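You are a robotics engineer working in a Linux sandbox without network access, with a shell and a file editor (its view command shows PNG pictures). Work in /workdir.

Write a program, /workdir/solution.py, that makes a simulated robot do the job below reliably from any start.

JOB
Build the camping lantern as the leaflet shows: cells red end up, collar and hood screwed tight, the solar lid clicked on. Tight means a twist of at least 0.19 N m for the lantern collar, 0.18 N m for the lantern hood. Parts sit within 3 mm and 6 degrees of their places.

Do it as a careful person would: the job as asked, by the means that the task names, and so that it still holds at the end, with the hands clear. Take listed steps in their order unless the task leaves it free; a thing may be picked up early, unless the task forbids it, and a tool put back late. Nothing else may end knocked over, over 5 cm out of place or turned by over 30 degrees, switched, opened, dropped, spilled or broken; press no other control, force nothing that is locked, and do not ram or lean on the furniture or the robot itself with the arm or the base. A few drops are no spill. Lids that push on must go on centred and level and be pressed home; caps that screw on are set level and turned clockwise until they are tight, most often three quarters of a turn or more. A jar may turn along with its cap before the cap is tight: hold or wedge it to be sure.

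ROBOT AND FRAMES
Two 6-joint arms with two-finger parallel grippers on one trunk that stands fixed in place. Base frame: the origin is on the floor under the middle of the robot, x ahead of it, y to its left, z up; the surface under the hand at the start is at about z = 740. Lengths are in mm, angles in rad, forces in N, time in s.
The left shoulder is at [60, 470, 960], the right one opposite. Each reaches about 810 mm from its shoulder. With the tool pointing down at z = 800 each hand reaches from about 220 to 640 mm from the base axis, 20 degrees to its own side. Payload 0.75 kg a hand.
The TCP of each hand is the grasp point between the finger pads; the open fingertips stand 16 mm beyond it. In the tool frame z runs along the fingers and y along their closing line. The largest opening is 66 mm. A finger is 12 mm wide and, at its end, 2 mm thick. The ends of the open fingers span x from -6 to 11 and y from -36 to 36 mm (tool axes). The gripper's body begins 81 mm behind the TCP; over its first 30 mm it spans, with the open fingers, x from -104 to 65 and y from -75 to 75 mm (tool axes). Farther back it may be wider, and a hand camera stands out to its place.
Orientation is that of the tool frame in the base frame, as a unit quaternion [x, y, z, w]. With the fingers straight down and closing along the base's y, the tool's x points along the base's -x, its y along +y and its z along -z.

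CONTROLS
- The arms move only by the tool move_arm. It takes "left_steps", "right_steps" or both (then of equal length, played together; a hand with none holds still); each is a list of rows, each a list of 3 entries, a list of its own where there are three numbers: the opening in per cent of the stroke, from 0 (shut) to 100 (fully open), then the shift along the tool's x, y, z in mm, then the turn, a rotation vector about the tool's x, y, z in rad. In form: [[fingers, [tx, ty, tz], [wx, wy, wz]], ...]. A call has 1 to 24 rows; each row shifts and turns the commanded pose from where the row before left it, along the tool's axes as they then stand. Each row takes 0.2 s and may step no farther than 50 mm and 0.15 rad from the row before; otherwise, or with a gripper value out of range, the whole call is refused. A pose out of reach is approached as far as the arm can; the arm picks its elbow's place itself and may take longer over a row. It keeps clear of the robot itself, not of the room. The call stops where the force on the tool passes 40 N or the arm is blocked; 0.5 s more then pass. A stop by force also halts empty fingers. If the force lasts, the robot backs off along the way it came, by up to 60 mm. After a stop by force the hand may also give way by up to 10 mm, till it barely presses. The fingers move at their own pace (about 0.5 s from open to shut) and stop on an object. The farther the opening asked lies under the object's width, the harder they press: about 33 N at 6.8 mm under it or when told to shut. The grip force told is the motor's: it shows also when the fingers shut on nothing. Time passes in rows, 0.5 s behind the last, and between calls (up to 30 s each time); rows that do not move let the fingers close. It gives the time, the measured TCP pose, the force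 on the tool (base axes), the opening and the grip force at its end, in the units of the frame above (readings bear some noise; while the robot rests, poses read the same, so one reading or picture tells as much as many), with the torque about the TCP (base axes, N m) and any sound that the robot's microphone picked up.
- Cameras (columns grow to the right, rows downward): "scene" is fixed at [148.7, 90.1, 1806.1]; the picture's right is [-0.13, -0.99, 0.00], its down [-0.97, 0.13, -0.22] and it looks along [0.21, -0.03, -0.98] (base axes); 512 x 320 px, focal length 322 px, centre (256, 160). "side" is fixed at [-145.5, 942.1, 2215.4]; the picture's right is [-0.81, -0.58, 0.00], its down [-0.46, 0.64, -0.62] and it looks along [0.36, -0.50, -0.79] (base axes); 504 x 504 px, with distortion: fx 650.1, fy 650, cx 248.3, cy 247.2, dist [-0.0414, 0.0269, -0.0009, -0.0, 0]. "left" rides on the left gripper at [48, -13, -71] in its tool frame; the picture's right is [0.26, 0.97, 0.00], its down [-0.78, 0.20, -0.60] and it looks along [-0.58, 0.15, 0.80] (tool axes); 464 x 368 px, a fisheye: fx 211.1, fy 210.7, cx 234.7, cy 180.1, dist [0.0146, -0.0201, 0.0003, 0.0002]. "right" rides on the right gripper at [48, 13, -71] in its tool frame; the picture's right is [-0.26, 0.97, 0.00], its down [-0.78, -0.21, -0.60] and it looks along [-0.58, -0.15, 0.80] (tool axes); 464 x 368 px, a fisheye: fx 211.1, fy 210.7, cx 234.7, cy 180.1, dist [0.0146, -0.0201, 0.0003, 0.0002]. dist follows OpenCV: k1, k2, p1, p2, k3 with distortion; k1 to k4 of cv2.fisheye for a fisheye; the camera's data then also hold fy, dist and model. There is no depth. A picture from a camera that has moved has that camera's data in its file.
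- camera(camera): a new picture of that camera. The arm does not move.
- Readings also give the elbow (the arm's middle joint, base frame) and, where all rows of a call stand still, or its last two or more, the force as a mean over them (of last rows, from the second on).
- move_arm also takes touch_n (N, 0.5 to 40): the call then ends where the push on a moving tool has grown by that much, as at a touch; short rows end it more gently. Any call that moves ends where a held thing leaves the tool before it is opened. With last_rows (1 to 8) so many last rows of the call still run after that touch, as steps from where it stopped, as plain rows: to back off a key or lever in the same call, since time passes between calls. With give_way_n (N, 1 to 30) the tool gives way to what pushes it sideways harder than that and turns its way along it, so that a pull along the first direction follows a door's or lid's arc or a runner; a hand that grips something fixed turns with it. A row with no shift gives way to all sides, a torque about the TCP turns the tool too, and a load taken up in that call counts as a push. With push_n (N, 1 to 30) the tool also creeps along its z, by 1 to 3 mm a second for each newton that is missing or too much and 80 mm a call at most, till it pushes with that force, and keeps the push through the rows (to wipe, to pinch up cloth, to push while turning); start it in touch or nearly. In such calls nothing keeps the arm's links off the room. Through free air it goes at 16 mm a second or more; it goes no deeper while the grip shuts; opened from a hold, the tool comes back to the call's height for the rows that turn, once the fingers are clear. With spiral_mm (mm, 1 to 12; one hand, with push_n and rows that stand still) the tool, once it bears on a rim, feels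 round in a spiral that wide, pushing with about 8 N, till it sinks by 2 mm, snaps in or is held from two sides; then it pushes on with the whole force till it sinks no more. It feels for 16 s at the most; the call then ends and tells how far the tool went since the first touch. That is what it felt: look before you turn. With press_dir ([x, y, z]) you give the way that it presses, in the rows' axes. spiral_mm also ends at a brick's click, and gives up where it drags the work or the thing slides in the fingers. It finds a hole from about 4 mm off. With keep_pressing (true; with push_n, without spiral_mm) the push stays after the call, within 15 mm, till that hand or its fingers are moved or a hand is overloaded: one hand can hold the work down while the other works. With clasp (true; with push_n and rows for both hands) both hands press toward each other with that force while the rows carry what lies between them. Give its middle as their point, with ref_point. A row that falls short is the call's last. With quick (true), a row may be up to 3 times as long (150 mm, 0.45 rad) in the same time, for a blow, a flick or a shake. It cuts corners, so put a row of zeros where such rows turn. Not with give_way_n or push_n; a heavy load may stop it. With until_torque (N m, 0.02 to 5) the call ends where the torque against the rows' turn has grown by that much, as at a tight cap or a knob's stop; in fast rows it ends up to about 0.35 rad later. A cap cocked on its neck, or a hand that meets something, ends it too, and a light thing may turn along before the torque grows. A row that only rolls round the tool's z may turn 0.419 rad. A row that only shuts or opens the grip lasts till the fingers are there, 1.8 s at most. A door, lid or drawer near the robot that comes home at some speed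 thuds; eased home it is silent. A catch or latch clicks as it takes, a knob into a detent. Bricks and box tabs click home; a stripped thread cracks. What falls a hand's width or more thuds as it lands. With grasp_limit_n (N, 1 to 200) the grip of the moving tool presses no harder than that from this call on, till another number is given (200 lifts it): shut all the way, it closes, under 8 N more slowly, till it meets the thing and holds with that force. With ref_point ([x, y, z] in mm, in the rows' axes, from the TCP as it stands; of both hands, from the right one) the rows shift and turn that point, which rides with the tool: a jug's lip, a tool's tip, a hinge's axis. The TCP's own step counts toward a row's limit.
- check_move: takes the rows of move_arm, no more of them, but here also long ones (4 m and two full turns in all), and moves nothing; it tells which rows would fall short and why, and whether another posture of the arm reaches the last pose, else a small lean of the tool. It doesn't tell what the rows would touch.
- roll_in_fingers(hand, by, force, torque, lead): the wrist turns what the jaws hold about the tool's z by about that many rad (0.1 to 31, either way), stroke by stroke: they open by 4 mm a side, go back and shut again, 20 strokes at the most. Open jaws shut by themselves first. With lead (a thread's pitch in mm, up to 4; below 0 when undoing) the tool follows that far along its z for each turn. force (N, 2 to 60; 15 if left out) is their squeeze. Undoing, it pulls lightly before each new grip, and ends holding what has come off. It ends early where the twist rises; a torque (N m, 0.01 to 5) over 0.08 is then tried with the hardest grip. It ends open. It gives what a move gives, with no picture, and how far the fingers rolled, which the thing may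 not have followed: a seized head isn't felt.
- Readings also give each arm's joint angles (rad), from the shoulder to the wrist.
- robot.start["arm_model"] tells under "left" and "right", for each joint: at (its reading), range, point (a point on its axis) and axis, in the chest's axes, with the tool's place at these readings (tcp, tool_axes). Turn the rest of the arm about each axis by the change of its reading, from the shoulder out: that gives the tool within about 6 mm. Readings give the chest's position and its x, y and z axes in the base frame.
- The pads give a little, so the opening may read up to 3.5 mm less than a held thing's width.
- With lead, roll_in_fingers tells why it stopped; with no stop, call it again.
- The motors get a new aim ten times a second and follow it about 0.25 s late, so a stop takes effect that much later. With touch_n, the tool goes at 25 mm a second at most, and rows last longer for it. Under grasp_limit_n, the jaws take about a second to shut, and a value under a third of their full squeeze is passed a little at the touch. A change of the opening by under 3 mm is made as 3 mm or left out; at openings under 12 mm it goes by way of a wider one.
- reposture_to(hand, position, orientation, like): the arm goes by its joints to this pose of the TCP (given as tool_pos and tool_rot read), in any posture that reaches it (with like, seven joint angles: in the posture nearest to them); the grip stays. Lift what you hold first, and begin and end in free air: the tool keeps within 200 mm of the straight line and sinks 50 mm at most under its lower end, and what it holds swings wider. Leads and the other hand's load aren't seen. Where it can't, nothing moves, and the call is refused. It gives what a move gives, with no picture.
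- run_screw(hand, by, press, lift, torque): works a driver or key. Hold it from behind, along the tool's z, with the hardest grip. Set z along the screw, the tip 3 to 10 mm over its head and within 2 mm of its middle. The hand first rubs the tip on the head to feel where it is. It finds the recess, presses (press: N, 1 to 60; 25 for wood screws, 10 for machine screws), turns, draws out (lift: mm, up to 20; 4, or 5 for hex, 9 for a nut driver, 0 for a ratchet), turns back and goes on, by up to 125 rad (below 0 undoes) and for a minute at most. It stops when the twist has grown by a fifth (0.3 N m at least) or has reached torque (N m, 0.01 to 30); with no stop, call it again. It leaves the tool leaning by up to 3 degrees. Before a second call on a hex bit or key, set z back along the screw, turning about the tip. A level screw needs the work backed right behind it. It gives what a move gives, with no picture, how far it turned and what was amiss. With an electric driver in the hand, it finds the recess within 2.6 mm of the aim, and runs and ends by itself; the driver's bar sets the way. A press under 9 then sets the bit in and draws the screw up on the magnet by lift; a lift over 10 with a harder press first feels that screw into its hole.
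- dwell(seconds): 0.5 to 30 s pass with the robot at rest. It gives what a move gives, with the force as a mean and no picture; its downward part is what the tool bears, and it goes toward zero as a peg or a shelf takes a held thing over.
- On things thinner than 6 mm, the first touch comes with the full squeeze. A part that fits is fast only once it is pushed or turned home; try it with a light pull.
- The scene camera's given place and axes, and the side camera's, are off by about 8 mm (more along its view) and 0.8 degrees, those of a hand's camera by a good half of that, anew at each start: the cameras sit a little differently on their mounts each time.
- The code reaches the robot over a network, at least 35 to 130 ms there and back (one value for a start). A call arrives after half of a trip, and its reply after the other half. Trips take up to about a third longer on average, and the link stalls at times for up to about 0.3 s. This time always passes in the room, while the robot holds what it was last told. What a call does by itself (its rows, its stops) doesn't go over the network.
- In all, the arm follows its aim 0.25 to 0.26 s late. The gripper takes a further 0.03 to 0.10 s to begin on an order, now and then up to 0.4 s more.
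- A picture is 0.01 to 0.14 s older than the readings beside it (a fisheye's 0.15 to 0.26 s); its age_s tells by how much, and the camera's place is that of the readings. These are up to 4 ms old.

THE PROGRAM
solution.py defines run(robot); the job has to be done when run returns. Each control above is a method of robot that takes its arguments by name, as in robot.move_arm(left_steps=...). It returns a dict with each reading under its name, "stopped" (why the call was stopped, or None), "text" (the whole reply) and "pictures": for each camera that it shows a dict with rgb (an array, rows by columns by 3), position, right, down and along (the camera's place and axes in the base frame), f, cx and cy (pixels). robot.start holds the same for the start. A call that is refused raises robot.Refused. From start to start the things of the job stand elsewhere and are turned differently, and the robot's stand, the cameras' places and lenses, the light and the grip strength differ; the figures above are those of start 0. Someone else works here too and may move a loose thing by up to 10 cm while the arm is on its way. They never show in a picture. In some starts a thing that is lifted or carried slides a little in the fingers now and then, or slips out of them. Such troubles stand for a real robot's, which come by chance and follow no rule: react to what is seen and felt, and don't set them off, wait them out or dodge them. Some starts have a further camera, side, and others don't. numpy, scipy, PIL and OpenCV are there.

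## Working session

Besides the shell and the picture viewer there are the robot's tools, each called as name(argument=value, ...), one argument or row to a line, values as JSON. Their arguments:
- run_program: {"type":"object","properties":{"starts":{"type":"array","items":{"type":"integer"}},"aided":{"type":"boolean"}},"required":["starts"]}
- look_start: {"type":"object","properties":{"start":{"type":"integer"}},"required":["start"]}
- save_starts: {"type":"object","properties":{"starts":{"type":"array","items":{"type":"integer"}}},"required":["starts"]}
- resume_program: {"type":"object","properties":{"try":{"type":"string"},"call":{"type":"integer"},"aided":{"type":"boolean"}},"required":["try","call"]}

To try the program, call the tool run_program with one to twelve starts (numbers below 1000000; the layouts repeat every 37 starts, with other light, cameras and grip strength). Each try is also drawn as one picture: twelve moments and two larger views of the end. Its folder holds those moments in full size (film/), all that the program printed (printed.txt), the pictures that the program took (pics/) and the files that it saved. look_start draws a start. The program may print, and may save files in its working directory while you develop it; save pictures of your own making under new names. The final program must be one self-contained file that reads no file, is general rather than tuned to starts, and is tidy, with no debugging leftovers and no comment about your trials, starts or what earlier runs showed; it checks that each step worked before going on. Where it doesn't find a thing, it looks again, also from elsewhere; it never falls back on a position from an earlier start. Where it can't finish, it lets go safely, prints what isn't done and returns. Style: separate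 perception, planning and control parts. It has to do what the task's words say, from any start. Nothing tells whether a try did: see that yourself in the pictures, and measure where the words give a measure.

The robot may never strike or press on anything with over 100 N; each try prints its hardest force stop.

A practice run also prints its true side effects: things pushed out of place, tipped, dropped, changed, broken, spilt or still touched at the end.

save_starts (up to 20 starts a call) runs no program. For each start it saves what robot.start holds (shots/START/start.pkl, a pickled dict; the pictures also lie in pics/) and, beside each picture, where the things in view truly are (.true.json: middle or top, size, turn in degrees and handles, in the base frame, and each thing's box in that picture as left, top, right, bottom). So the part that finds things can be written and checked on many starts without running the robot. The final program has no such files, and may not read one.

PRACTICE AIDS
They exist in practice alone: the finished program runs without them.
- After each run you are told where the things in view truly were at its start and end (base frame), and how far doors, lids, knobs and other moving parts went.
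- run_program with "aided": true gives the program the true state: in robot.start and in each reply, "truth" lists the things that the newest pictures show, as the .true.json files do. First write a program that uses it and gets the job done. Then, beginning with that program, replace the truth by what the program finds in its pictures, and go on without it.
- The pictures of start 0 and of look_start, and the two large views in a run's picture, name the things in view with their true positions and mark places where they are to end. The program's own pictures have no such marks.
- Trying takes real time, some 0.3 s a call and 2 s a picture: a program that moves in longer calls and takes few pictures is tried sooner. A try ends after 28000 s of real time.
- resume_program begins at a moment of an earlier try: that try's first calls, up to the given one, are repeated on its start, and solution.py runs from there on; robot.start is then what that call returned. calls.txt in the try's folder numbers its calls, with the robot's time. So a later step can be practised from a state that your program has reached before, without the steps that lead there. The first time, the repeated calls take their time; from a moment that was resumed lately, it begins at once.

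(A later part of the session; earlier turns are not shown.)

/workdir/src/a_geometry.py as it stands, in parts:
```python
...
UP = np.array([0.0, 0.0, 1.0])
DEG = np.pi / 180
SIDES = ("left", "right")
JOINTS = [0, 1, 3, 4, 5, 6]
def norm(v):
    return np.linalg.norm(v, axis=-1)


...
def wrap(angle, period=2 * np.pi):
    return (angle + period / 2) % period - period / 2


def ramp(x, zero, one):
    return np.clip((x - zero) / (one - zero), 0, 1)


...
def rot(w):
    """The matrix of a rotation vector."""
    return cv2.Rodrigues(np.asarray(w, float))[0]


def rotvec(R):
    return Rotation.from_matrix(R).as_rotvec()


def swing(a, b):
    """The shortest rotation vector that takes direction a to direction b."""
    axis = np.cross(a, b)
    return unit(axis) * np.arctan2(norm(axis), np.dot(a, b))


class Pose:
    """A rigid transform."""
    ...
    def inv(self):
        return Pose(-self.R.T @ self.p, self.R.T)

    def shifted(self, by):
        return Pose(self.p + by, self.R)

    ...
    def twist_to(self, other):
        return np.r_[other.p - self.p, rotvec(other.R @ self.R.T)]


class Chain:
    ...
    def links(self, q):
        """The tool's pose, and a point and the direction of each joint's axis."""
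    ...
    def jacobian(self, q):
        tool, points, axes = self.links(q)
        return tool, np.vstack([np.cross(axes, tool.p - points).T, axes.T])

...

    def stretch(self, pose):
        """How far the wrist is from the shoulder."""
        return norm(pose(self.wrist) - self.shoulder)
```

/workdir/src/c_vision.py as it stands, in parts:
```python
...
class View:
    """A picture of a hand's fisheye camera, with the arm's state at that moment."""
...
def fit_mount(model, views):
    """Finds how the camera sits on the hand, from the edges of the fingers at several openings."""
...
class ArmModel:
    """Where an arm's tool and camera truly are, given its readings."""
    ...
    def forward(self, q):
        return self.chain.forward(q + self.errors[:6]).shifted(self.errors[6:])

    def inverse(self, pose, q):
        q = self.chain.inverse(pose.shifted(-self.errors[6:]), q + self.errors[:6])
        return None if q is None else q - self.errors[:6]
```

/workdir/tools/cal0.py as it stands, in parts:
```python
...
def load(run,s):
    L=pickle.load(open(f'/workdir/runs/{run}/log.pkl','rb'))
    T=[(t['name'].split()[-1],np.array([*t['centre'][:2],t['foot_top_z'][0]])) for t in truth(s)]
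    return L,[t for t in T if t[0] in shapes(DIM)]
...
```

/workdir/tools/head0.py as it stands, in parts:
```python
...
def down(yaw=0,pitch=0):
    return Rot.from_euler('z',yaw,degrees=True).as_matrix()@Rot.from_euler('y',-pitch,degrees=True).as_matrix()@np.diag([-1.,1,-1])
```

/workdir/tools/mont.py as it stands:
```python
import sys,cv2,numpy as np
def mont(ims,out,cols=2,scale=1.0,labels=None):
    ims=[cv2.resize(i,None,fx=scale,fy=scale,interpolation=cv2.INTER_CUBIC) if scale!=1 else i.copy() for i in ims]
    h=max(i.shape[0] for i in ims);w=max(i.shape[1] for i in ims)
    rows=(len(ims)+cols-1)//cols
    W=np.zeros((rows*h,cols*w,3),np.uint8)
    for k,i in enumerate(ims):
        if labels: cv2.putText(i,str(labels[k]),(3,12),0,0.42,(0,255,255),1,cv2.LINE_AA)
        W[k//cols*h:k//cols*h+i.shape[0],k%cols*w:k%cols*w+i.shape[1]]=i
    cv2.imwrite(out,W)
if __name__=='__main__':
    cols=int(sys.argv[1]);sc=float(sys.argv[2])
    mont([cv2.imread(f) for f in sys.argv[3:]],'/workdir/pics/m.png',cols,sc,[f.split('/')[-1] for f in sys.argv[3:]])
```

View /workdir/pics/m.png

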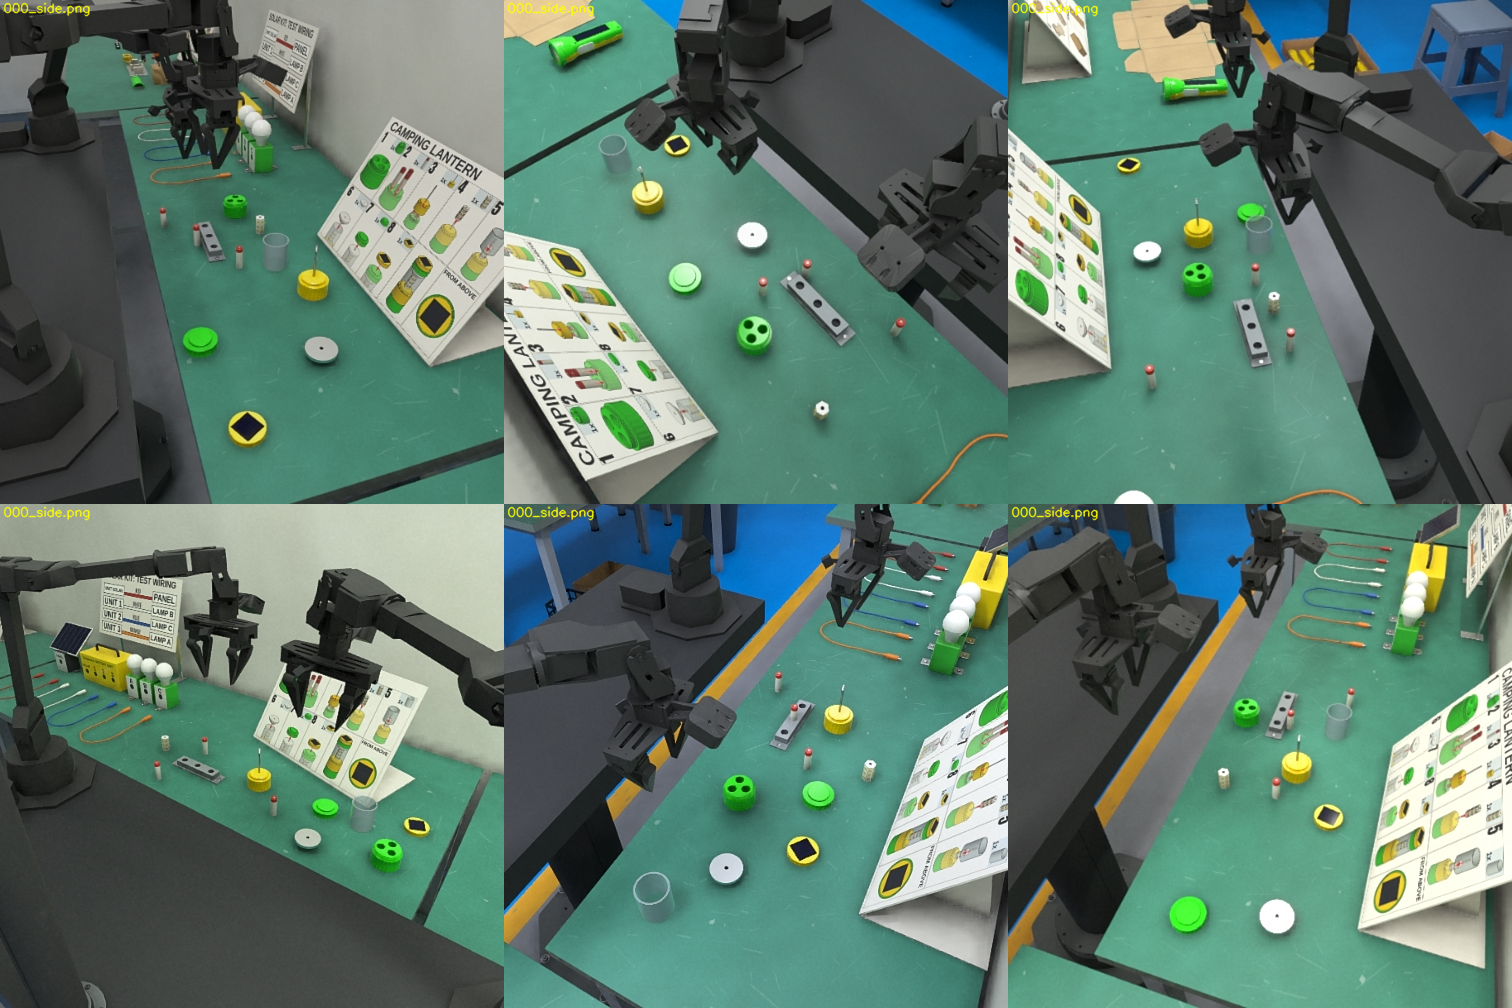

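```bash
cd /workdir && cat > src/f_control.py <<'E'
from c_vision import *  # build:drop

DOWN = np.diag([-1.0, 1.0, -1.0])


def tool_pose(position, facing, lean=0.0):
    """The tool with its camera facing that way, and its fingers leaning that much ahead of straight down."""
    return Pose(position, rot(UP * facing) @ rot([0, -lean, 0]) @ DOWN)


# ======================================================================================
# Control
# ======================================================================================

class Setback(Exception):
    """A step didn't work; it may be tried again."""


class Arm:
    """Brings a soft arm to true poses, by closing a loop over its readings.

    Each joint sags under its load and trails its aim by some play, so the aim is set ahead by both.
    """

    PLAY = np.array([5.5, 13.0, 5.0, 2.0, 1.0, 6.0]) * 1e-3
    STROKE = 66.0

    def __init__(self, robot, side):
        self.robot, self.side = robot, side
        self.model = ArmModel(robot.start, side)
        self.chain = self.model.chain
        self.aim = self.chain.at.copy()
        self.sag = np.zeros(6)
        self.opening = self.STROKE
        self.held = None
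        self.read(robot.start)

    def read(self, reply):
        """Takes in a reply. The joint angles come in coarse steps, and are refined with the tool's pose."""
        reading = {key[len(self.side) + 1:]: value for key, value in reply.items() if key.startswith(self.side)}
        q = np.array(reading["joint angles"])[JOINTS]
        tool, J = self.chain.jacobian(q)
        weights = 1 / np.array([0.1] * 3 + [6e-4] * 3)
        off = tool.twist_to(Pose(reading["tool_pos"], Rotation.from_quat(reading["tool_rot"]).as_matrix()))
        J = J * weights[:, None]
        self.q = q + np.linalg.solve(J.T @ J + np.eye(6) / 5e-4 ** 2, J.T @ (off * weights))
        self.force, self.moment = np.array(reading["ft_force"]), np.array(reading["moment"])
        self.gap, self.text = reading["finger_gap"], reply.get("text", "")

    @property
    def pose(self):
        return self.model.forward(self.q)

    def send(self, aims, **options):
        """Plays joint aims, one a row."""
        for first in range(0, len(aims), 24):
            rows = []
            for aim in aims[first:first + 24]:
                step = self.chain.forward(self.aim).inv() @ self.chain.forward(aim)
                rows.append([100 * self.opening / self.STROKE, step.p.tolist(), rotvec(step.R).tolist()])
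                self.aim = np.array(aim)
            reply = self.robot.move_arm(**{f"{self.side}_steps": rows}, **options)
            self.read(reply)
            if reply["stopped"] or "out of reach" in self.text:
                self.aim = self.q.copy()
                raise Setback(f"the {self.side} arm was stopped ({reply['stopped'] or 'out of reach'})")

    def follow(self, path, **options):
        """Runs along joint angles, and learns the sag from where that ends."""
        aims, before, lead = [], self.q, np.clip(self.aim - self.q - self.sag, -self.PLAY, self.PLAY)
        for q in path:
            share = ramp(np.abs(q - before), 0, 1.5e-3)
            lead = share * np.sign(q - before) * self.PLAY + (1 - share) * lead / 2
            aims.append(q + self.sag + lead)
            before = q
        self.send(aims, **options)
        self.sag += 0.5 * (path[-1] - self.q)

    def line(self, pose, stride=30.0):
        """Joint angles along a straight line to the pose."""
        goal, start = self.model.posture(pose), self.pose.p
        if goal is None:
            raise Setback(f"the {self.side} arm doesn't reach there")
        turn = np.abs(goal - self.q)
        count = int(max(norm(pose.p - start) / stride, (turn[[0, 3, 5]].sum() + abs((goal - self.q)[[1, 2, 4]].sum())) / 0.11)) + 1
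        path = []
        for share in np.arange(1, count + 1) / count:
            q = self.q + (goal - self.q) * share
            straight = self.model.inverse(Pose(start + (pose.p - start) * share, self.model.forward(q).R), q)
            path.append(q if straight is None or not self.chain.allows(straight) else straight)
        return path

    def move(self, pose, stride=30.0):
        self.follow(self.line(pose, stride))

    def grip(self, opening, **options):
        self.opening = opening
        self.send([self.aim] * 3, **options)

    def look(self):
        self.read(self.robot.dwell(seconds=0.5))
        picture = self.robot.camera(camera=self.side)["pictures"][self.side]
        return View(picture, self.model, self.q, self.gap, self.held)
E
python3 - <<'E'
import re
p='/workdir/src/a_geometry.py';s=open(p).read()
s=s.replace('''    def stretch(self, pose):''','''    def allows(self, q):
        """Whether a posture keeps off the joints' limits, a straight elbow and a straight wrist."""
        inside = np.all((q > self.range[:, 0] + 0.15) & (q < self.range[:, 1] - 0.15))
        return inside and q[4] > 0.25 and self.stretch(self.forward(q)) < self.span - 16

    def guess(self, pose):
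        """A rough posture for a pose: the elbow up, the wrist bent down."""
        here, there = self.points[4] - self.shoulder, pose(self.wrist) - self.shoulder
        slew = wrap(np.arctan2(there[1], there[0]) - np.arctan2(here[1], here[0]))
        q = np.array([self.at[0] + slew * self.axes[0, 2], 0.3, 1.3, 0.0, 1.3, 0.0])
        tool, _, axes = self.links(q)
        q[5] = rotvec(rot(swing(pose.axis, tool.axis)) @ pose.R @ tool.R.T) @ axes[5]
        return q

    def stretch(self, pose):''')
open(p,'w').write(s)
p='/workdir/src/c_vision.py';s=open(p).read()
s+='''
    def posture(self, pose):
        """The joint angles that give a true pose, or None where it is out of reach."""
        if self.chain.stretch(pose.shifted(-self.errors[6:])) > self.chain.span - 8:
            return None
        q = self.inverse(pose, self.chain.guess(pose))
        return q if q is not None and self.chain.allows(q) else None
'''
open(p,'w').write(s)
E
cat > tools/build.py <<'E'
import sys,glob
files=sorted(glob.glob('/workdir/src/[a-z]_*.py'))+sys.argv[1:]
parts=[''.join(l for l in open(f) if '# build:drop' not in l).strip('\n') for f in files]
open('/workdir/solution.py','w').write('\n\n\n'.join(parts)+'\n')
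compile(open('/workdir/solution.py').read(),'solution.py','exec')
E
mkdir -p dev; cat > dev/rec.py <<'E'
import pickle, traceback
class Recorder:
    def __init__(s, robot):
        s.robot, s.start, s.Refused, s.log = robot, robot.start, robot.Refused, []
    def __getattr__(s, name):
        def call(**kw):
            o = getattr(s.robot, name)(**kw)
            s.log.append((name, kw, o)); return o
        return call
_run = run
REC = None
def note(*a):
    REC.notes.append((len(REC.log), ' '.join(str(np.round(x, 2)) if isinstance(x, (np.ndarray, float)) else str(x) for x in a)))
def run(robot):
    global REC
    np.set_printoptions(suppress=True, linewidth=200)
    REC = r = Recorder(robot); r.notes = []
    try:
        _run(r)
    except Exception:
        print(traceback.format_exc()[-900:])
    finally:
        if not hasattr(robot, 'replay'):
            pickle.dump((dict(robot.start), r.log), open('log.pkl', 'wb'))
        open('notes.txt', 'w').write(''.join(f'{k} {t}\n' for k, t in r.notes))
E
cat > dev/survey.py <<'E'
SURVEY=((330,0,1000,0,15),(330,200,1000,0,15),(330,400,1000,0,15),(430,400,950,0,20),(270,420,900,-80,20),(260,220,900,-30,30),(290,60,900,30,30),(410,0,900,70,-30),(260,-30,900,-40,0),(420,-80,900,-50,30),(430,160,900,-170,20),(420,200,900,-180,-20),(430,150,950,0,15))
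def mirrored(side,x,y,z,f,l):
    s=1 if side=='left' else -1
    return tool_pose([x,y*s,z],f*s*DEG,l*DEG)
def run(robot):
    arms=[Arm(robot,s) for s in SIDES]
    for a in arms: a.move(mirrored(a.side,300,420,1020,0,0))
    for a in arms:
        a.move(mirrored(a.side,330,100,920,-90,-10))
        V=[]
        for g in (26,40,53,66):
            a.grip(g);V.append(a.look())
        note(fit_mount(a.model,V))
        for c in SURVEY:
            p=mirrored(a.side,*c);a.move(p);a.look();note(c,a.pose.twist_to(p)*[1,1,1,57,57,57],a.sag*1000)
        a.move(mirrored(a.side,300,420,1020,0,0))
E
python3 tools/build.py dev/survey.py dev/rec.py && python3 - <<'E'
import pickle,sys
sys.path.insert(0,'/workdir')
from solution import *
class R: start=pickle.load(open('shots/0/start.pkl','rb'))
for s in SIDES:
    a=Arm(R,s)
    for c in SURVEY:
        p=mirrored(s,*c);path=a.line(p);P=[a.chain.forward(q) for q in [a.q]+path];a.q=path[-1]
        print(s,c,a.q.round(2),len(path),max(norm(x.twist_to(y)[3:]) for x,y in zip(P,P[1:])).round(3))
E
```

```text
left (330, 0, 1000, 0, 15) [ 1.14  0.6   0.91 -0.24  1.52  1.13] 12 0.025
left (330, 200, 1000, 0, 15) [ 0.89 -0.02  1.81 -0.22  1.18  0.96] 7 0.001
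left (330, 400, 1000, 0, 15) [ 0.31 -0.4   2.2  -0.09  1.1   0.34] 13 0.003
left (430, 400, 950, 0, 20) [ 0.23 -0.07  2.08 -0.11  0.8   0.29] 4 0.022
left (270, 420, 900, -80, 20) [-0.09 -0.34  2.54  0.43  0.96 -1.73] 30 0.048
left (260, 220, 900, -30, 30) [ 1.05 -0.2   2.46 -0.58  0.48  1.  ] 49 0.029
left (290, 60, 900, 30, 30) [ 1.27  0.54  1.43 -0.52  1.34  1.96] 17 0.062
left (410, 0, 900, 70, -30) [0.77 0.74 1.07 0.52 1.16 1.83] 19 0.066
left (260, -30, 900, -40, 0) [1.19 0.72 1.01 0.   1.41 0.49] 23 0.088
left (420, -80, 900, -50, 30) [ 1.01  0.83  0.89 -0.09  0.9   0.18] 11 0.052
left (430, 160, 900, -170, 20) [ 0.6   0.69  1.11  0.24  1.6  -2.39] 38 0.061
left (420, 200, 900, -180, -20) [ 0.75  0.26  1.82 -0.32  0.83 -2.2 ] 13 0.059
left (430, 150, 950, 0, 15) [ 0.79  0.36  1.47 -0.2   1.13  0.86] 30 0.105
right (330, 0, 1000, 0, 15) [ 1.14  0.6   0.9  -0.24  1.52  1.13] 8 0.035
right (330, 200, 1000, 0, 15) [ 0.89 -0.02  1.81 -0.22  1.18  0.96] 7 0.001
right (330, 400, 1000, 0, 15) [ 0.31 -0.4   2.2  -0.09  1.1   0.34] 13 0.003
right (430, 400, 950, 0, 20) [ 0.23 -0.07  2.08 -0.11  0.8   0.29] 4 0.022
right (270, 420, 900, -80, 20) [-0.09 -0.34  2.54  0.43  0.96 -1.73] 30 0.048
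right (260, 220, 900, -30, 30) [ 1.06 -0.2   2.46 -0.58  0.48  1.  ] 49 0.029
right (290, 60, 900, 30, 30) [ 1.27  0.54  1.43 -0.52  1.34  1.96] 17 0.062
right (410, 0, 900, 70, -30) [0.77 0.74 1.07 0.52 1.16 1.83] 19 0.066
right (260, -30, 900, -40, 0) [1.19 0.72 1.01 0.   1.41 0.49] 23 0.088
right (420, -80, 900, -50, 30) [ 1.01  0.83  0.89 -0.09  0.9   0.18] 11 0.052
right (430, 160, 900, -170, 20) [ 0.6   0.69  1.1   0.24  1.6  -2.39] 38 0.061
right (420, 200, 900, -180, -20) [ 0.75  0.26  1.82 -0.32  0.83 -2.2 ] 13 0.059
right (430, 150, 950, 0, 15) [ 0.79  0.36  1.47 -0.2   1.13  0.86] 30 0.105
```

run_program(
  starts=[13,24,33,12,7,31,23,35,34,16,28,4],
)

```text
start 13: the program ran to its end; ended at 202 s after 117 calls; force stops 0; side effects: none; picture: runs/007_start13/film.png
truly, at the start (base frame, mm): lantern foot middle [474.0, 86.0, 760.0], turned -138.0 degrees; lantern cell middle [296.0, 70.0, 765.0], turned -129.0 degrees; lantern cell middle [355.0, -26.0, 765.0], turned -132.0 degrees; lantern cell middle [422.0, -135.0, 765.0], turned -51.0 degrees; lamp tower middle [505.0, -15.0, 760.0], turned 42.0 degrees; lantern globe middle [496.0, -145.0, 770.0], turned 64.0 degrees; mirror cone middle [481.0, -414.0, 749.0], turned 43.0 degrees; lantern collar middle [535.0, -253.0, 793.0], turned -134.0 degrees; lantern hood middle [297.0, -332.0, 749.0], turned 125.0 degrees; solar lid middle [325.0, -516.0, 745.0], turned 30.0 degrees; orange plug middle [501.0, 296.0, 746.0], turned -90.0 degrees; lantern leaflet middle [728.0, -276.0, 873.0], turned -88.0 degrees
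truly, at the end (base frame, mm): lantern foot middle [474.0, 86.0, 760.0], turned -138.0 degrees; lantern cell middle [296.0, 70.0, 765.0], turned -129.0 degrees; lantern cell middle [355.0, -26.0, 765.0], turned -132.0 degrees; lantern cell middle [422.0, -135.0, 765.0], turned -51.0 degrees; lamp tower middle [505.0, -15.0, 760.0], turned 42.0 degrees; lantern globe middle [496.0, -145.0, 770.0], turned 64.0 degrees; mirror cone middle [481.0, -414.0, 749.0], turned 43.0 degrees; lantern collar middle [535.0, -253.0, 793.0], turned -134.0 degrees; lantern hood middle [297.0, -332.0, 749.0], turned 125.0 degrees; solar lid middle [325.0, -516.0, 745.0], turned 30.0 degrees; orange plug middle [501.0, 296.0, 746.0], turned -90.0 degrees

start 24: the program ran to its end; ended at 212 s after 118 calls; force stops 0; side effects: none; picture: runs/007_start24/film.png
truly, at the start (base frame, mm): lantern foot middle [454.0, 0.0, 760.0], turned -59.0 degrees; lantern cell middle [263.0, 143.0, 765.0], turned 35.0 degrees; lantern cell middle [306.0, -34.0, 765.0], turned 69.0 degrees; lantern cell middle [387.0, -56.0, 765.0], turned 59.0 degrees; lamp tower middle [454.0, 160.0, 760.0], turned -98.0 degrees; lantern globe middle [426.0, -465.0, 770.0], turned -60.0 degrees; mirror cone middle [330.0, -153.0, 749.0], turned 174.0 degrees; lantern collar middle [430.0, -346.0, 793.0], turned 26.0 degrees; lantern hood middle [477.0, -163.0, 749.0], turned -156.0 degrees; solar lid middle [307.0, -425.0, 745.0], turned 82.0 degrees; lantern leaflet middle [689.0, -128.0, 873.0], turned -90.0 degrees; orange plug middle [451.0, 346.0, 746.0], turned -90.0 degrees
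truly, at the end (base frame, mm): lantern foot middle [454.0, 0.0, 760.0], turned -59.0 degrees; lantern cell middle [263.0, 143.0, 765.0], turned 35.0 degrees; lantern cell middle [306.0, -34.0, 765.0], turned 69.0 degrees; lantern cell middle [387.0, -56.0, 765.0], turned 59.0 degrees; lamp tower middle [454.0, 160.0, 760.0], turned -98.0 degrees; lantern globe middle [426.0, -465.0, 770.0], turned -60.0 degrees; mirror cone middle [330.0, -153.0, 749.0], turned 174.0 degrees; lantern collar middle [430.0, -346.0, 793.0], turned 26.0 degrees; lantern hood middle [477.0, -163.0, 749.0], turned -156.0 degrees; solar lid middle [307.0, -425.0, 745.0], turned 82.0 degrees; orange plug middle [451.0, 346.0, 746.0], turned -90.0 degrees

start 33: the program ran to its end; ended at 204 s after 118 calls; force stops 0; side effects: none; picture: runs/007_start33/film.png
truly, at the start (base frame, mm): lantern foot middle [457.0, -58.0, 760.0], turned 27.0 degrees; lantern cell middle [571.0, 148.0, 765.0], turned -98.0 degrees; lantern cell middle [326.0, 127.0, 765.0], turned 20.0 degrees; lantern cell middle [348.0, -40.0, 765.0], turned 32.0 degrees; lamp tower middle [331.0, 34.0, 760.0], turned -27.0 degrees; lantern globe middle [316.0, -143.0, 770.0], turned 99.0 degrees; mirror cone middle [541.0, -161.0, 749.0], turned -56.0 degrees; lantern collar middle [431.0, -193.0, 793.0], turned -166.0 degrees; lantern hood middle [311.0, -235.0, 749.0], turned 180.0 degrees; solar lid middle [549.0, -475.0, 745.0], turned 139.0 degrees
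truly, at the end (base frame, mm): lantern foot middle [457.0, -58.0, 760.0], turned 27.0 degrees; lantern cell middle [571.0, 148.0, 765.0], turned -98.0 degrees; lantern cell middle [326.0, 127.0, 765.0], turned 20.0 degrees; lantern cell middle [348.0, -40.0, 765.0], turned 32.0 degrees; lamp tower middle [331.0, 34.0, 760.0], turned -27.0 degrees; lantern globe middle [316.0, -143.0, 770.0], turned 99.0 degrees; mirror cone middle [541.0, -161.0, 749.0], turned -56.0 degrees; lantern collar middle [431.0, -193.0, 793.0], turned -166.0 degrees; lantern hood middle [311.0, -235.0, 749.0], turned 180.0 degrees; solar lid middle [549.0, -475.0, 745.0], turned 139.0 degrees; orange plug middle [501.0, 396.0, 746.0], turned -90.0 degrees; green solar torch middle [340.0, -764.0, 764.0], turned -90.0 degrees

start 12: the program ran to its end; ended at 206 s after 117 calls; force stops 0; side effects: none; picture: runs/007_start12/film.png
truly, at the start (base frame, mm): lantern foot middle [363.0, -190.0, 760.0], turned 17.0 degrees; lantern cell middle [460.0, 366.0, 765.0], turned -135.0 degrees; lantern cell middle [299.0, 383.0, 765.0], turned -85.0 degrees; lantern cell middle [354.0, 71.0, 765.0], turned -49.0 degrees; lamp tower middle [411.0, 469.0, 760.0], turned -179.0 degrees; lantern globe middle [440.0, -104.0, 770.0], turned -12.0 degrees; mirror cone middle [317.0, -39.0, 749.0], turned 106.0 degrees; lantern collar middle [427.0, 162.0, 793.0], turned 68.0 degrees; lantern hood middle [434.0, -18.0, 749.0], turned 29.0 degrees; solar lid middle [497.0, -208.0, 745.0], turned -156.0 degrees; lantern leaflet middle [645.0, 83.0, 873.0], turned -106.0 degrees
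truly, at the end (base frame, mm): lantern foot middle [363.0, -190.0, 760.0], turned 17.0 degrees; lantern cell middle [460.0, 366.0, 765.0], turned -135.0 degrees; lantern cell middle [299.0, 383.0, 765.0], turned -85.0 degrees; lantern cell middle [354.0, 71.0, 765.0], turned -49.0 degrees; lamp tower middle [411.0, 469.0, 760.0], turned -179.0 degrees; lantern globe middle [440.0, -104.0, 770.0], turned -12.0 degrees; mirror cone middle [317.0, -39.0, 749.0], turned 106.0 degrees; lantern collar middle [427.0, 162.0, 793.0], turned 68.0 degrees; lantern hood middle [434.0, -18.0, 749.0], turned 29.0 degrees; solar lid middle [497.0, -208.0, 745.0], turned -156.0 degrees; green solar torch middle [340.0, -515.0, 764.0], turned -90.0 degrees; torch box lid flap middle [353.0, -637.0, 741.0], turned to -0.0 degrees (shut 90.0, open 0.0); orange plug middle [501.0, 646.0, 746.0], turned -90.0 degrees; torch box left lid wing middle [227.0, -740.0, 741.0], turned to 0.0 degrees (shut 90.0, open 0.0); torch box lid middle [353.0, -744.0, 741.0], turned to 0.0 degrees (shut 90.0, open 0.0)
truly, parts that move: torch box lid flap turns from 90 (shut) to 0 (open) degrees: -0 at the start, -0 to -0 on the way, -0 at the end; torch box left lid wing turns from 90 (shut) to 0 (open) degrees: 0 at the start, 0 to 0 on the way, 0 at the end; torch box lid turns from 90 (shut) to 0 (open) degrees: 0 at the start, 0 to 0 on the way, 0 at the end; torch box right lid wing turns from 90 (shut) to 0 (open) degrees: 0 at the start, 0 to 0 on the way, 0 at the end

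start 7: the program ran to its end; ended at 203 s after 118 calls; force stops 0; side effects: none; picture: runs/007_start7/film.png
truly, at the start (base frame, mm): lantern foot middle [377.0, 99.0, 760.0], turned 145.0 degrees; lantern cell middle [307.0, 411.0, 765.0], turned -78.0 degrees; lantern cell middle [383.0, 325.0, 769.0], turned -90.0 degrees; lantern cell middle [456.0, 226.0, 765.0], turned 169.0 degrees; lamp tower middle [569.0, 255.0, 760.0], turned 173.0 degrees; lantern globe middle [364.0, -147.0, 770.0], turned 58.0 degrees; mirror cone middle [431.0, -46.0, 749.0], turned 42.0 degrees; lantern collar middle [465.0, 368.0, 793.0], turned -76.0 degrees; lantern hood middle [503.0, 167.0, 749.0], turned 98.0 degrees; solar lid middle [526.0, 47.0, 745.0], turned -127.0 degrees; lantern leaflet middle [740.0, 194.0, 873.0], turned -89.0 degrees; orange plug middle [501.0, 646.0, 746.0], turned -90.0 degrees
truly, at the end (base frame, mm): lantern foot middle [377.0, 99.0, 760.0], turned 145.0 degrees; lantern cell middle [307.0, 411.0, 765.0], turned -78.0 degrees; lantern cell middle [383.0, 325.0, 769.0], turned -90.0 degrees; lantern cell middle [456.0, 226.0, 765.0], turned 169.0 degrees; lamp tower middle [569.0, 255.0, 760.0], turned 173.0 degrees; lantern globe middle [364.0, -147.0, 770.0], turned 58.0 degrees; mirror cone middle [431.0, -46.0, 749.0], turned 42.0 degrees; lantern collar middle [465.0, 368.0, 793.0], turned -76.0 degrees; lantern hood middle [503.0, 167.0, 749.0], turned 98.0 degrees; solar lid middle [526.0, 47.0, 745.0], turned -127.0 degrees; green solar torch middle [340.0, -515.0, 764.0], turned -90.0 degrees; torch box lid flap middle [353.0, -637.0, 741.0], turned to -0.0 degrees (shut 90.0, open 0.0); orange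 plug middle [501.0, 646.0, 746.0], turned -90.0 degrees; torch box left lid wing middle [227.0, -740.0, 741.0], turned to 0.0 degrees (shut 90.0, open 0.0); torch box lid middle [353.0, -744.0, 741.0], turned to 0.0 degrees (shut 90.0, open 0.0)
truly, parts that move: torch box lid flap turns from 90 (shut) to 0 (open) degrees: -0 at the start, -0 to -0 on the way, -0 at the end; torch box lid turns from 90 (shut) to 0 (open) degrees: 0 at the start, 0 to 0 on the way, 0 at the end; torch box left lid wing turns from 90 (shut) to 0 (open) degrees: 0 at the start, 0 to 0 on the way, 0 at the end; torch box right lid wing turns from 90 (shut) to 0 (open) degrees: 0 at the start, 0 to 0 on the way, 0 at the end

start 31: the program ran to its end; ended at 207 s after 117 calls; force stops 0; side effects: none; picture: runs/007_start31/film.png
truly, at the start (base frame, mm): lantern foot middle [426.0, 43.0, 760.0], turned -122.0 degrees; lantern cell middle [387.0, 335.0, 747.0], turned -179.0 degrees; lantern cell middle [569.0, 189.0, 765.0], turned -162.0 degrees; lantern cell middle [452.0, 113.0, 765.0], turned -75.0 degrees; lamp tower middle [415.0, 117.0, 760.0], turned -180.0 degrees; lantern globe middle [380.0, -253.0, 770.0], turned 20.0 degrees; mirror cone middle [367.0, -156.0, 749.0], turned 9.0 degrees; lantern collar middle [566.0, 11.0, 793.0], turned 144.0 degrees; lantern hood middle [455.0, -95.0, 749.0], turned 136.0 degrees; solar lid middle [617.0, -280.0, 745.0], turned -168.0 degrees
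truly, at the end (base frame, mm): lantern foot middle [426.0, 43.0, 760.0], turned -122.0 degrees; lantern cell middle [387.0, 335.0, 747.0], turned -179.0 degrees; lantern cell middle [569.0, 189.0, 765.0], turned -162.0 degrees; lantern cell middle [452.0, 113.0, 765.0], turned -75.0 degrees; lamp tower middle [415.0, 117.0, 760.0], turned -180.0 degrees; lantern globe middle [380.0, -253.0, 770.0], turned 20.0 degrees; mirror cone middle [367.0, -156.0, 749.0], turned 9.0 degrees; lantern collar middle [566.0, 11.0, 793.0], turned 144.0 degrees; lantern hood middle [455.0, -95.0, 749.0], turned 136.0 degrees; solar lid middle [617.0, -280.0, 745.0], turned -168.0 degrees; green solar torch middle [390.0, -615.0, 764.0], turned -90.0 degrees; orange plug middle [551.0, 546.0, 746.0], turned -90.0 degrees; torch box lid flap middle [403.0, -737.0, 741.0], turned to -0.0 degrees (shut 90.0, open 0.0)
truly, parts that move: torch box lid flap turns from 90 (shut) to 0 (open) degrees: -0 at the start, -0 to -0 on the way, -0 at the end

start 23: the program ran to its end; ended at 200 s after 117 calls; force stops 0; side effects: none; picture: runs/007_start23/film.png
truly, at the start (base frame, mm): lantern foot middle [417.0, 65.0, 760.0], turned 19.0 degrees; lantern cell middle [473.0, 384.0, 765.0], turned 49.0 degrees; lantern cell middle [483.0, 275.0, 769.0], turned -90.0 degrees; lantern cell middle [528.0, 155.0, 765.0], turned -104.0 degrees; lamp tower middle [545.0, 288.0, 760.0], turned -129.0 degrees; lantern globe middle [620.0, -8.0, 770.0], turned -85.0 degrees; mirror cone middle [665.0, 168.0, 749.0], turned 79.0 degrees; lantern collar middle [509.0, 33.0, 793.0], turned -166.0 degrees; lantern hood middle [589.0, -185.0, 749.0], turned -21.0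 degrees; solar lid middle [453.0, -62.0, 745.0], turned 97.0 degrees; orange plug middle [601.0, 596.0, 746.0], turned -90.0 degrees
truly, at the end (base frame, mm): lantern foot middle [417.0, 65.0, 760.0], turned 19.0 degrees; lantern cell middle [473.0, 384.0, 765.0], turned 49.0 degrees; lantern cell middle [483.0, 275.0, 769.0], turned -90.0 degrees; lantern cell middle [528.0, 155.0, 765.0], turned -104.0 degrees; lamp tower middle [545.0, 288.0, 760.0], turned -129.0 degrees; lantern globe middle [620.0, -8.0, 770.0], turned -85.0 degrees; mirror cone middle [665.0, 168.0, 749.0], turned 79.0 degrees; lantern collar middle [509.0, 33.0, 793.0], turned -166.0 degrees; lantern hood middle [589.0, -185.0, 749.0], turned -21.0 degrees; solar lid middle [453.0, -62.0, 745.0], turned 97.0 degrees; green solar torch middle [440.0, -564.0, 764.0], turned -90.0 degrees; torch box lid flap middle [453.0, -687.0, 741.0], turned to -0.0 degrees (shut 90.0, open 0.0); orange plug middle [601.0, 596.0, 746.0], turned -90.0 degrees
truly, parts that move: torch box lid flap turns from 90 (shut) to 0 (open) degrees: -0 at the start, -0 to -0 on the way, -0 at the end; torch box lid turns from 90 (shut) to 0 (open) degrees: 0 at the start, 0 to 0 on the way, 0 at the end; torch box left lid wing turns from 90 (shut) to 0 (open) degrees: 0 at the start, 0 to 0 on the way, 0 at the end

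start 35: the program ran to its end; ended at 203 s after 118 calls; force stops 0; side effects: none; picture: runs/007_start35/film.png
truly, at the start (base frame, mm): lantern foot middle [499.0, 167.0, 760.0], turned -27.0 degrees; lantern cell middle [664.0, 411.0, 765.0], turned -69.0 degrees; lantern cell middle [312.0, 238.0, 765.0], turned -170.0 degrees; lantern cell middle [473.0, 80.0, 765.0], turned -140.0 degrees; lamp tower middle [426.0, 100.0, 760.0], turned 117.0 degrees; lantern globe middle [544.0, 22.0, 770.0], turned 67.0 degrees; mirror cone middle [466.0, -73.0, 749.0], turned 83.0 degrees; lantern collar middle [335.0, 127.0, 793.0], turned -147.0 degrees; lantern hood middle [376.0, 22.0, 749.0], turned 171.0 degrees; solar lid middle [378.0, -79.0, 745.0], turned 37.0 degrees; orange plug middle [501.0, 646.0, 746.0], turned -90.0 degrees; lantern leaflet middle [713.0, 81.0, 873.0], turned -89.0 degrees
truly, at the end (base frame, mm): lantern foot middle [499.0, 167.0, 760.0], turned -27.0 degrees; lantern cell middle [664.0, 411.0, 765.0], turned -69.0 degrees; lantern cell middle [312.0, 238.0, 765.0], turned -170.0 degrees; lantern cell middle [473.0, 80.0, 765.0], turned -140.0 degrees; lamp tower middle [426.0, 100.0, 760.0], turned 117.0 degrees; lantern globe middle [544.0, 22.0, 770.0], turned 67.0 degrees; mirror cone middle [466.0, -73.0, 749.0], turned 83.0 degrees; lantern collar middle [335.0, 127.0, 793.0], turned -147.0 degrees; lantern hood middle [376.0, 22.0, 749.0], turned 171.0 degrees; solar lid middle [378.0, -79.0, 745.0], turned 37.0 degrees; green solar torch middle [340.0, -515.0, 764.0], turned -90.0 degrees; torch box lid flap middle [353.0, -637.0, 741.0], turned to -0.0 degrees (shut 90.0, open 0.0); orange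 plug middle [501.0, 646.0, 746.0], turned -90.0 degrees; torch box left lid wing middle [227.0, -740.0, 741.0], turned to 0.0 degrees (shut 90.0, open 0.0); torch box lid middle [353.0, -744.0, 741.0], turned to 0.0 degrees (shut 90.0, open 0.0)
truly, parts that move: torch box lid flap turns from 90 (shut) to 0 (open) degrees: -0 at the start, -0 to -0 on the way, -0 at the end; torch box left lid wing turns from 90 (shut) to 0 (open) degrees: 0 at the start, 0 to 0 on the way, 0 at the end; torch box lid turns from 90 (shut) to 0 (open) degrees: 0 at the start, 0 to 0 on the way, 0 at the end; torch box right lid wing turns from 90 (shut) to 0 (open) degrees: 0 at the start, 0 to 0 on the way, 0 at the end

start 34: the program ran to its end; ended at 202 s after 116 calls; force stops 0; side effects: none; picture: runs/007_start34/film.png
truly, at the start (base frame, mm): lantern foot middle [463.0, -149.0, 760.0], turned -80.0 degrees; lantern cell middle [478.0, 315.0, 765.0], turned -65.0 degrees; lantern cell middle [485.0, 98.0, 769.0], turned 18.0 degrees; lantern cell middle [599.0, -13.0, 765.0], turned -7.0 degrees; lamp tower middle [606.0, 145.0, 760.0], turned 87.0 degrees; lantern globe middle [420.0, -14.0, 770.0], turned -16.0 degrees; mirror cone middle [586.0, -119.0, 749.0], turned 107.0 degrees; lantern collar middle [603.0, 55.0, 793.0], turned 144.0 degrees; lantern hood middle [559.0, -247.0, 749.0], turned 16.0 degrees; solar lid middle [595.0, -376.0, 745.0], turned 137.0 degrees
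truly, at the end (base frame, mm): lantern foot middle [463.0, -149.0, 760.0], turned -80.0 degrees; lantern cell middle [478.0, 315.0, 765.0], turned -65.0 degrees; lantern cell middle [485.0, 98.0, 769.0], turned 18.0 degrees; lantern cell middle [599.0, -13.0, 765.0], turned -7.0 degrees; lamp tower middle [606.0, 145.0, 760.0], turned 87.0 degrees; lantern globe middle [420.0, -14.0, 770.0], turned -16.0 degrees; mirror cone middle [586.0, -119.0, 749.0], turned 107.0 degrees; lantern collar middle [603.0, 55.0, 793.0], turned 144.0 degrees; lantern hood middle [559.0, -247.0, 749.0], turned 16.0 degrees; solar lid middle [595.0, -376.0, 745.0], turned 137.0 degrees; green solar torch middle [440.0, -665.0, 764.0], turned -90.0 degrees; orange plug middle [601.0, 496.0, 746.0], turned -90.0 degrees
truly, parts that move: torch box lid flap turns from 90 (shut) to 0 (open) degrees: -0 at the start, -0 to -0 on the way, -0 at the end

start 16: the program ran to its end; ended at 202 s after 118 calls; force stops 0; side effects: none; picture: runs/007_start16/film.png
truly, at the start (base frame, mm): lantern foot middle [645.0, -200.0, 760.0], turned 39.0 degrees; lantern cell middle [477.0, 373.0, 765.0], turned 122.0 degrees; lantern cell middle [445.0, 413.0, 765.0], turned -62.0 degrees; lantern cell middle [532.0, 106.0, 765.0], turned 42.0 degrees; lamp tower middle [443.0, 245.0, 760.0], turned -25.0 degrees; lantern globe middle [475.0, -104.0, 770.0], turned 24.0 degrees; mirror cone middle [482.0, -261.0, 749.0], turned 175.0 degrees; lantern collar middle [417.0, 104.0, 793.0], turned -77.0 degrees; lantern hood middle [304.0, -38.0, 749.0], turned -51.0 degrees; solar lid middle [374.0, -177.0, 745.0], turned -76.0 degrees; lantern leaflet middle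 [704.0, 99.0, 873.0], turned -94.0 degrees
truly, at the end (base frame, mm): lantern foot middle [645.0, -200.0, 760.0], turned 39.0 degrees; lantern cell middle [477.0, 373.0, 765.0], turned 122.0 degrees; lantern cell middle [445.0, 413.0, 765.0], turned -62.0 degrees; lantern cell middle [532.0, 106.0, 765.0], turned 42.0 degrees; lamp tower middle [443.0, 245.0, 760.0], turned -25.0 degrees; lantern globe middle [475.0, -104.0, 770.0], turned 24.0 degrees; mirror cone middle [482.0, -261.0, 749.0], turned 175.0 degrees; lantern collar middle [417.0, 104.0, 793.0], turned -77.0 degrees; lantern hood middle [304.0, -38.0, 749.0], turned -51.0 degrees; solar lid middle [374.0, -177.0, 745.0], turned -76.0 degrees; green solar torch middle [340.0, -564.0, 764.0], turned -90.0 degrees; orange plug middle [501.0, 596.0, 746.0], turned -90.0 degrees; torch box lid flap middle [353.0, -687.0, 741.0], turned to -0.0 degrees (shut 90.0, open 0.0)
truly, parts that move: torch box lid flap turns from 90 (shut) to 0 (open) degrees: -0 at the start, -0 to -0 on the way, -0 at the end; torch box right lid wing turns from 90 (shut) to 0 (open) degrees: 0 at the start, 0 to 0 on the way, 0 at the end; torch box left lid wing turns from 90 (shut) to 0 (open) degrees: 0 at the start, 0 to 0 on the way, 0 at the end; torch box lid turns from 90 (shut) to 0 (open) degrees: 0 at the start, 0 to 0 on the way, 0 at the end

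start 28: the program ran to its end; ended at 209 s after 118 calls; force stops 0; side effects: none; picture: runs/007_start28/film.png
truly, at the start (base frame, mm): lantern foot middle [436.0, -84.0, 760.0], turned -168.0 degrees; lantern cell middle [290.0, 416.0, 765.0], turned 126.0 degrees; lantern cell middle [292.0, 227.0, 765.0], turned -37.0 degrees; lantern cell middle [383.0, 280.0, 769.0], turned -90.0 degrees; lamp tower middle [345.0, 206.0, 760.0], turned -129.0 degrees; lantern globe middle [563.0, 88.0, 770.0], turned 89.0 degrees; mirror cone middle [442.0, 44.0, 749.0], turned -96.0 degrees; lantern collar middle [489.0, 269.0, 793.0], turned 50.0 degrees; lantern hood middle [644.0, -219.0, 749.0], turned 153.0 degrees; solar lid middle [396.0, -218.0, 745.0], turned 91.0 degrees; lantern leaflet middle [716.0, 69.0, 873.0], turned -89.0 degrees
truly, at the end (base frame, mm): lantern foot middle [436.0, -84.0, 760.0], turned -168.0 degrees; lantern cell middle [290.0, 416.0, 765.0], turned 126.0 degrees; lantern cell middle [292.0, 227.0, 765.0], turned -37.0 degrees; lantern cell middle [383.0, 280.0, 769.0], turned -90.0 degrees; lamp tower middle [345.0, 206.0, 760.0], turned -129.0 degrees; lantern globe middle [563.0, 88.0, 770.0], turned 89.0 degrees; mirror cone middle [442.0, 44.0, 749.0], turned -96.0 degrees; lantern collar middle [489.0, 269.0, 793.0], turned 50.0 degrees; lantern hood middle [644.0, -219.0, 749.0], turned 153.0 degrees; solar lid middle [396.0, -218.0, 745.0], turned 91.0 degrees; green solar torch middle [340.0, -515.0, 764.0], turned -90.0 degrees; torch box lid flap middle [353.0, -637.0, 741.0], turned to -0.0 degrees (shut 90.0, open 0.0); orange plug middle [501.0, 646.0, 746.0], turned -90.0 degrees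; torch box left lid wing middle [227.0, -740.0, 741.0], turned to 0.0 degrees (shut 90.0, open 0.0); torch box lid middle [353.0, -744.0, 741.0], turned to 0.0 degrees (shut 90.0, open 0.0)
truly, parts that move: torch box lid flap turns from 90 (shut) to 0 (open) degrees: -0 at the start, -0 to -0 on the way, -0 at the end; torch box lid turns from 90 (shut) to 0 (open) degrees: 0 at the start, 0 to 0 on the way, 0 at the end; torch box left lid wing turns from 90 (shut) to 0 (open) degrees: 0 at the start, 0 to 0 on the way, 0 at the end; torch box right lid wing turns from 90 (shut) to 0 (open) degrees: 0 at the start, 0 to 0 on the way, 0 at the end

start 4: the program ran to its end; ended at 202 s after 118 calls; force stops 0; side effects: none; picture: runs/007_start4/film.png
truly, at the start (base frame, mm): lantern foot middle [410.0, -19.0, 760.0], turned 145.0 degrees; lantern cell middle [497.0, 214.0, 765.0], turned -114.0 degrees; lantern cell middle [499.0, 16.0, 765.0], turned 90.0 degrees; lantern cell middle [512.0, -18.0, 765.0], turned 100.0 degrees; lamp tower middle [335.0, 196.0, 760.0], turned -58.0 degrees; lantern globe middle [409.0, -137.0, 770.0], turned 67.0 degrees; mirror cone middle [489.0, -358.0, 749.0], turned -125.0 degrees; lantern collar middle [502.0, -184.0, 793.0], turned 7.0 degrees; lantern hood middle [593.0, -195.0, 749.0], turned 43.0 degrees; solar lid middle [371.0, -306.0, 745.0], turned -163.0 degrees; lantern leaflet middle [782.0, -171.0, 873.0], turned -92.0 degrees
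truly, at the end (base frame, mm): lantern foot middle [410.0, -19.0, 760.0], turned 145.0 degrees; lantern cell middle [497.0, 214.0, 765.0], turned -114.0 degrees; lantern cell middle [499.0, 16.0, 765.0], turned 90.0 degrees; lantern cell middle [512.0, -18.0, 765.0], turned 100.0 degrees; lamp tower middle [335.0, 196.0, 760.0], turned -58.0 degrees; lantern globe middle [409.0, -137.0, 770.0], turned 67.0 degrees; mirror cone middle [489.0, -358.0, 749.0], turned -125.0 degrees; lantern collar middle [502.0, -184.0, 793.0], turned 7.0 degrees; lantern hood middle [593.0, -195.0, 749.0], turned 43.0 degrees; solar lid middle [371.0, -306.0, 745.0], turned -163.0 degrees; orange plug middle [551.0, 446.0, 746.0], turned -90.0 degrees; green solar torch middle [390.0, -715.0, 764.0], turned -90.0 degrees
```

```bash
cd /workdir
cat runs/007_start12/notes.txt | head -16; grep -c True runs/007*/notes.txt | tr '\n' ' '; python3 tools/mont.py 5 0.7 $(ls runs/007_start12/pics/*left.png | tail -15)
```

```text
15 True
18 (330, 0, 1000, 0, 15) [-0.48 -0.11  3.18 -0.48  0.08  0.24] [-0.88 -4.78 -3.63 -0.03 -0.48  1.48]
21 (330, 200, 1000, 0, 15) [-0.67  2.44 -4.1   0.37  0.3  -0.38] [-2.76 -5.79  5.09  1.08 -4.58 -3.86]
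24 (330, 400, 1000, 0, 15) [ 1.01  0.37 -2.26  0.8   0.49  0.01] [ 0.34  0.02  4.05 -7.97 -2.95  1.15]
27 (430, 400, 950, 0, 20) [ 2.21 -0.83  4.06  0.14 -1.18 -0.09] [  2.91  -3.23   2.88 -13.77  -8.4    6.08]
31 (270, 420, 900, -80, 20) [-0.9   2.12 -0.97  0.08  0.98  0.15] [ -2.98   1.94   0.23 -15.95  -1.76   5.15]
35 (260, 220, 900, -30, 30) [-2.05 -1.33  0.87 -0.91  0.58  0.13] [-3.58 -1.33  1.53 -3.35 -6.36 -0.75]
38 (290, 60, 900, 30, 30) [-2.22 -0.13  3.06 -0.34  0.12  0.08] [-1.94 -4.8   1.56 -1.1  -3.7   0.29]
41 (410, 0, 900, 70, -30) [-3.68 -1.36  0.4  -0.31 -0.03  0.01] [  0.69  -9.55  11.03   2.74 -10.52  -0.85]
44 (260, -30, 900, -40, 0) [0.48 0.63 1.94 0.   0.16 0.11] [ -0.43 -10.56   9.56   3.76  -6.9   -1.2 ]
47 (420, -80, 900, -50, 30) [-0.84 -2.09  2.58 -0.24 -0.04 -0.31] [  0.14 -10.27   4.74   5.15  -6.61  -3.48]
51 (430, 160, 900, -170, 20) [-0.46  1.76 -0.96  0.81 -0.13 -0.03] [  0.11 -10.43   7.57   0.6   -5.37  -2.3 ]
54 (420, 200, 900, -180, -20) [ 0.18  0.07 -2.28  0.47  0.16  0.16] [ 1.16 -7.    6.32 -3.   -3.26  0.72]
58 (430, 150, 950, 0, 15) [ 1.17 -1.12  2.81 -0.17 -0.4   0.09] [ 2.18 -7.28  2.03 -5.28 -1.44  4.99]
72 True
75 (330, 0, 1000, 0, 15) [-1.13 -0.65  2.02  0.16  0.26  0.26] [ 1.54 -5.24  0.55 -4.6  -2.46  2.35]
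runs/007_start12/notes.txt:2 runs/007_start13/notes.txt:2 runs/007_start16/notes.txt:2 runs/007_start23/notes.txt:2 runs/007_start24/notes.txt:2 runs/007_start28/notes.txt:2 runs/007_start31/notes.txt:2 runs/007_start33/notes.txt:2 runs/007_start34/notes.txt:2 runs/007_start35/notes.txt:2 runs/007_start4/notes.txt:2 runs/007_start7/notes.txt:2 
```

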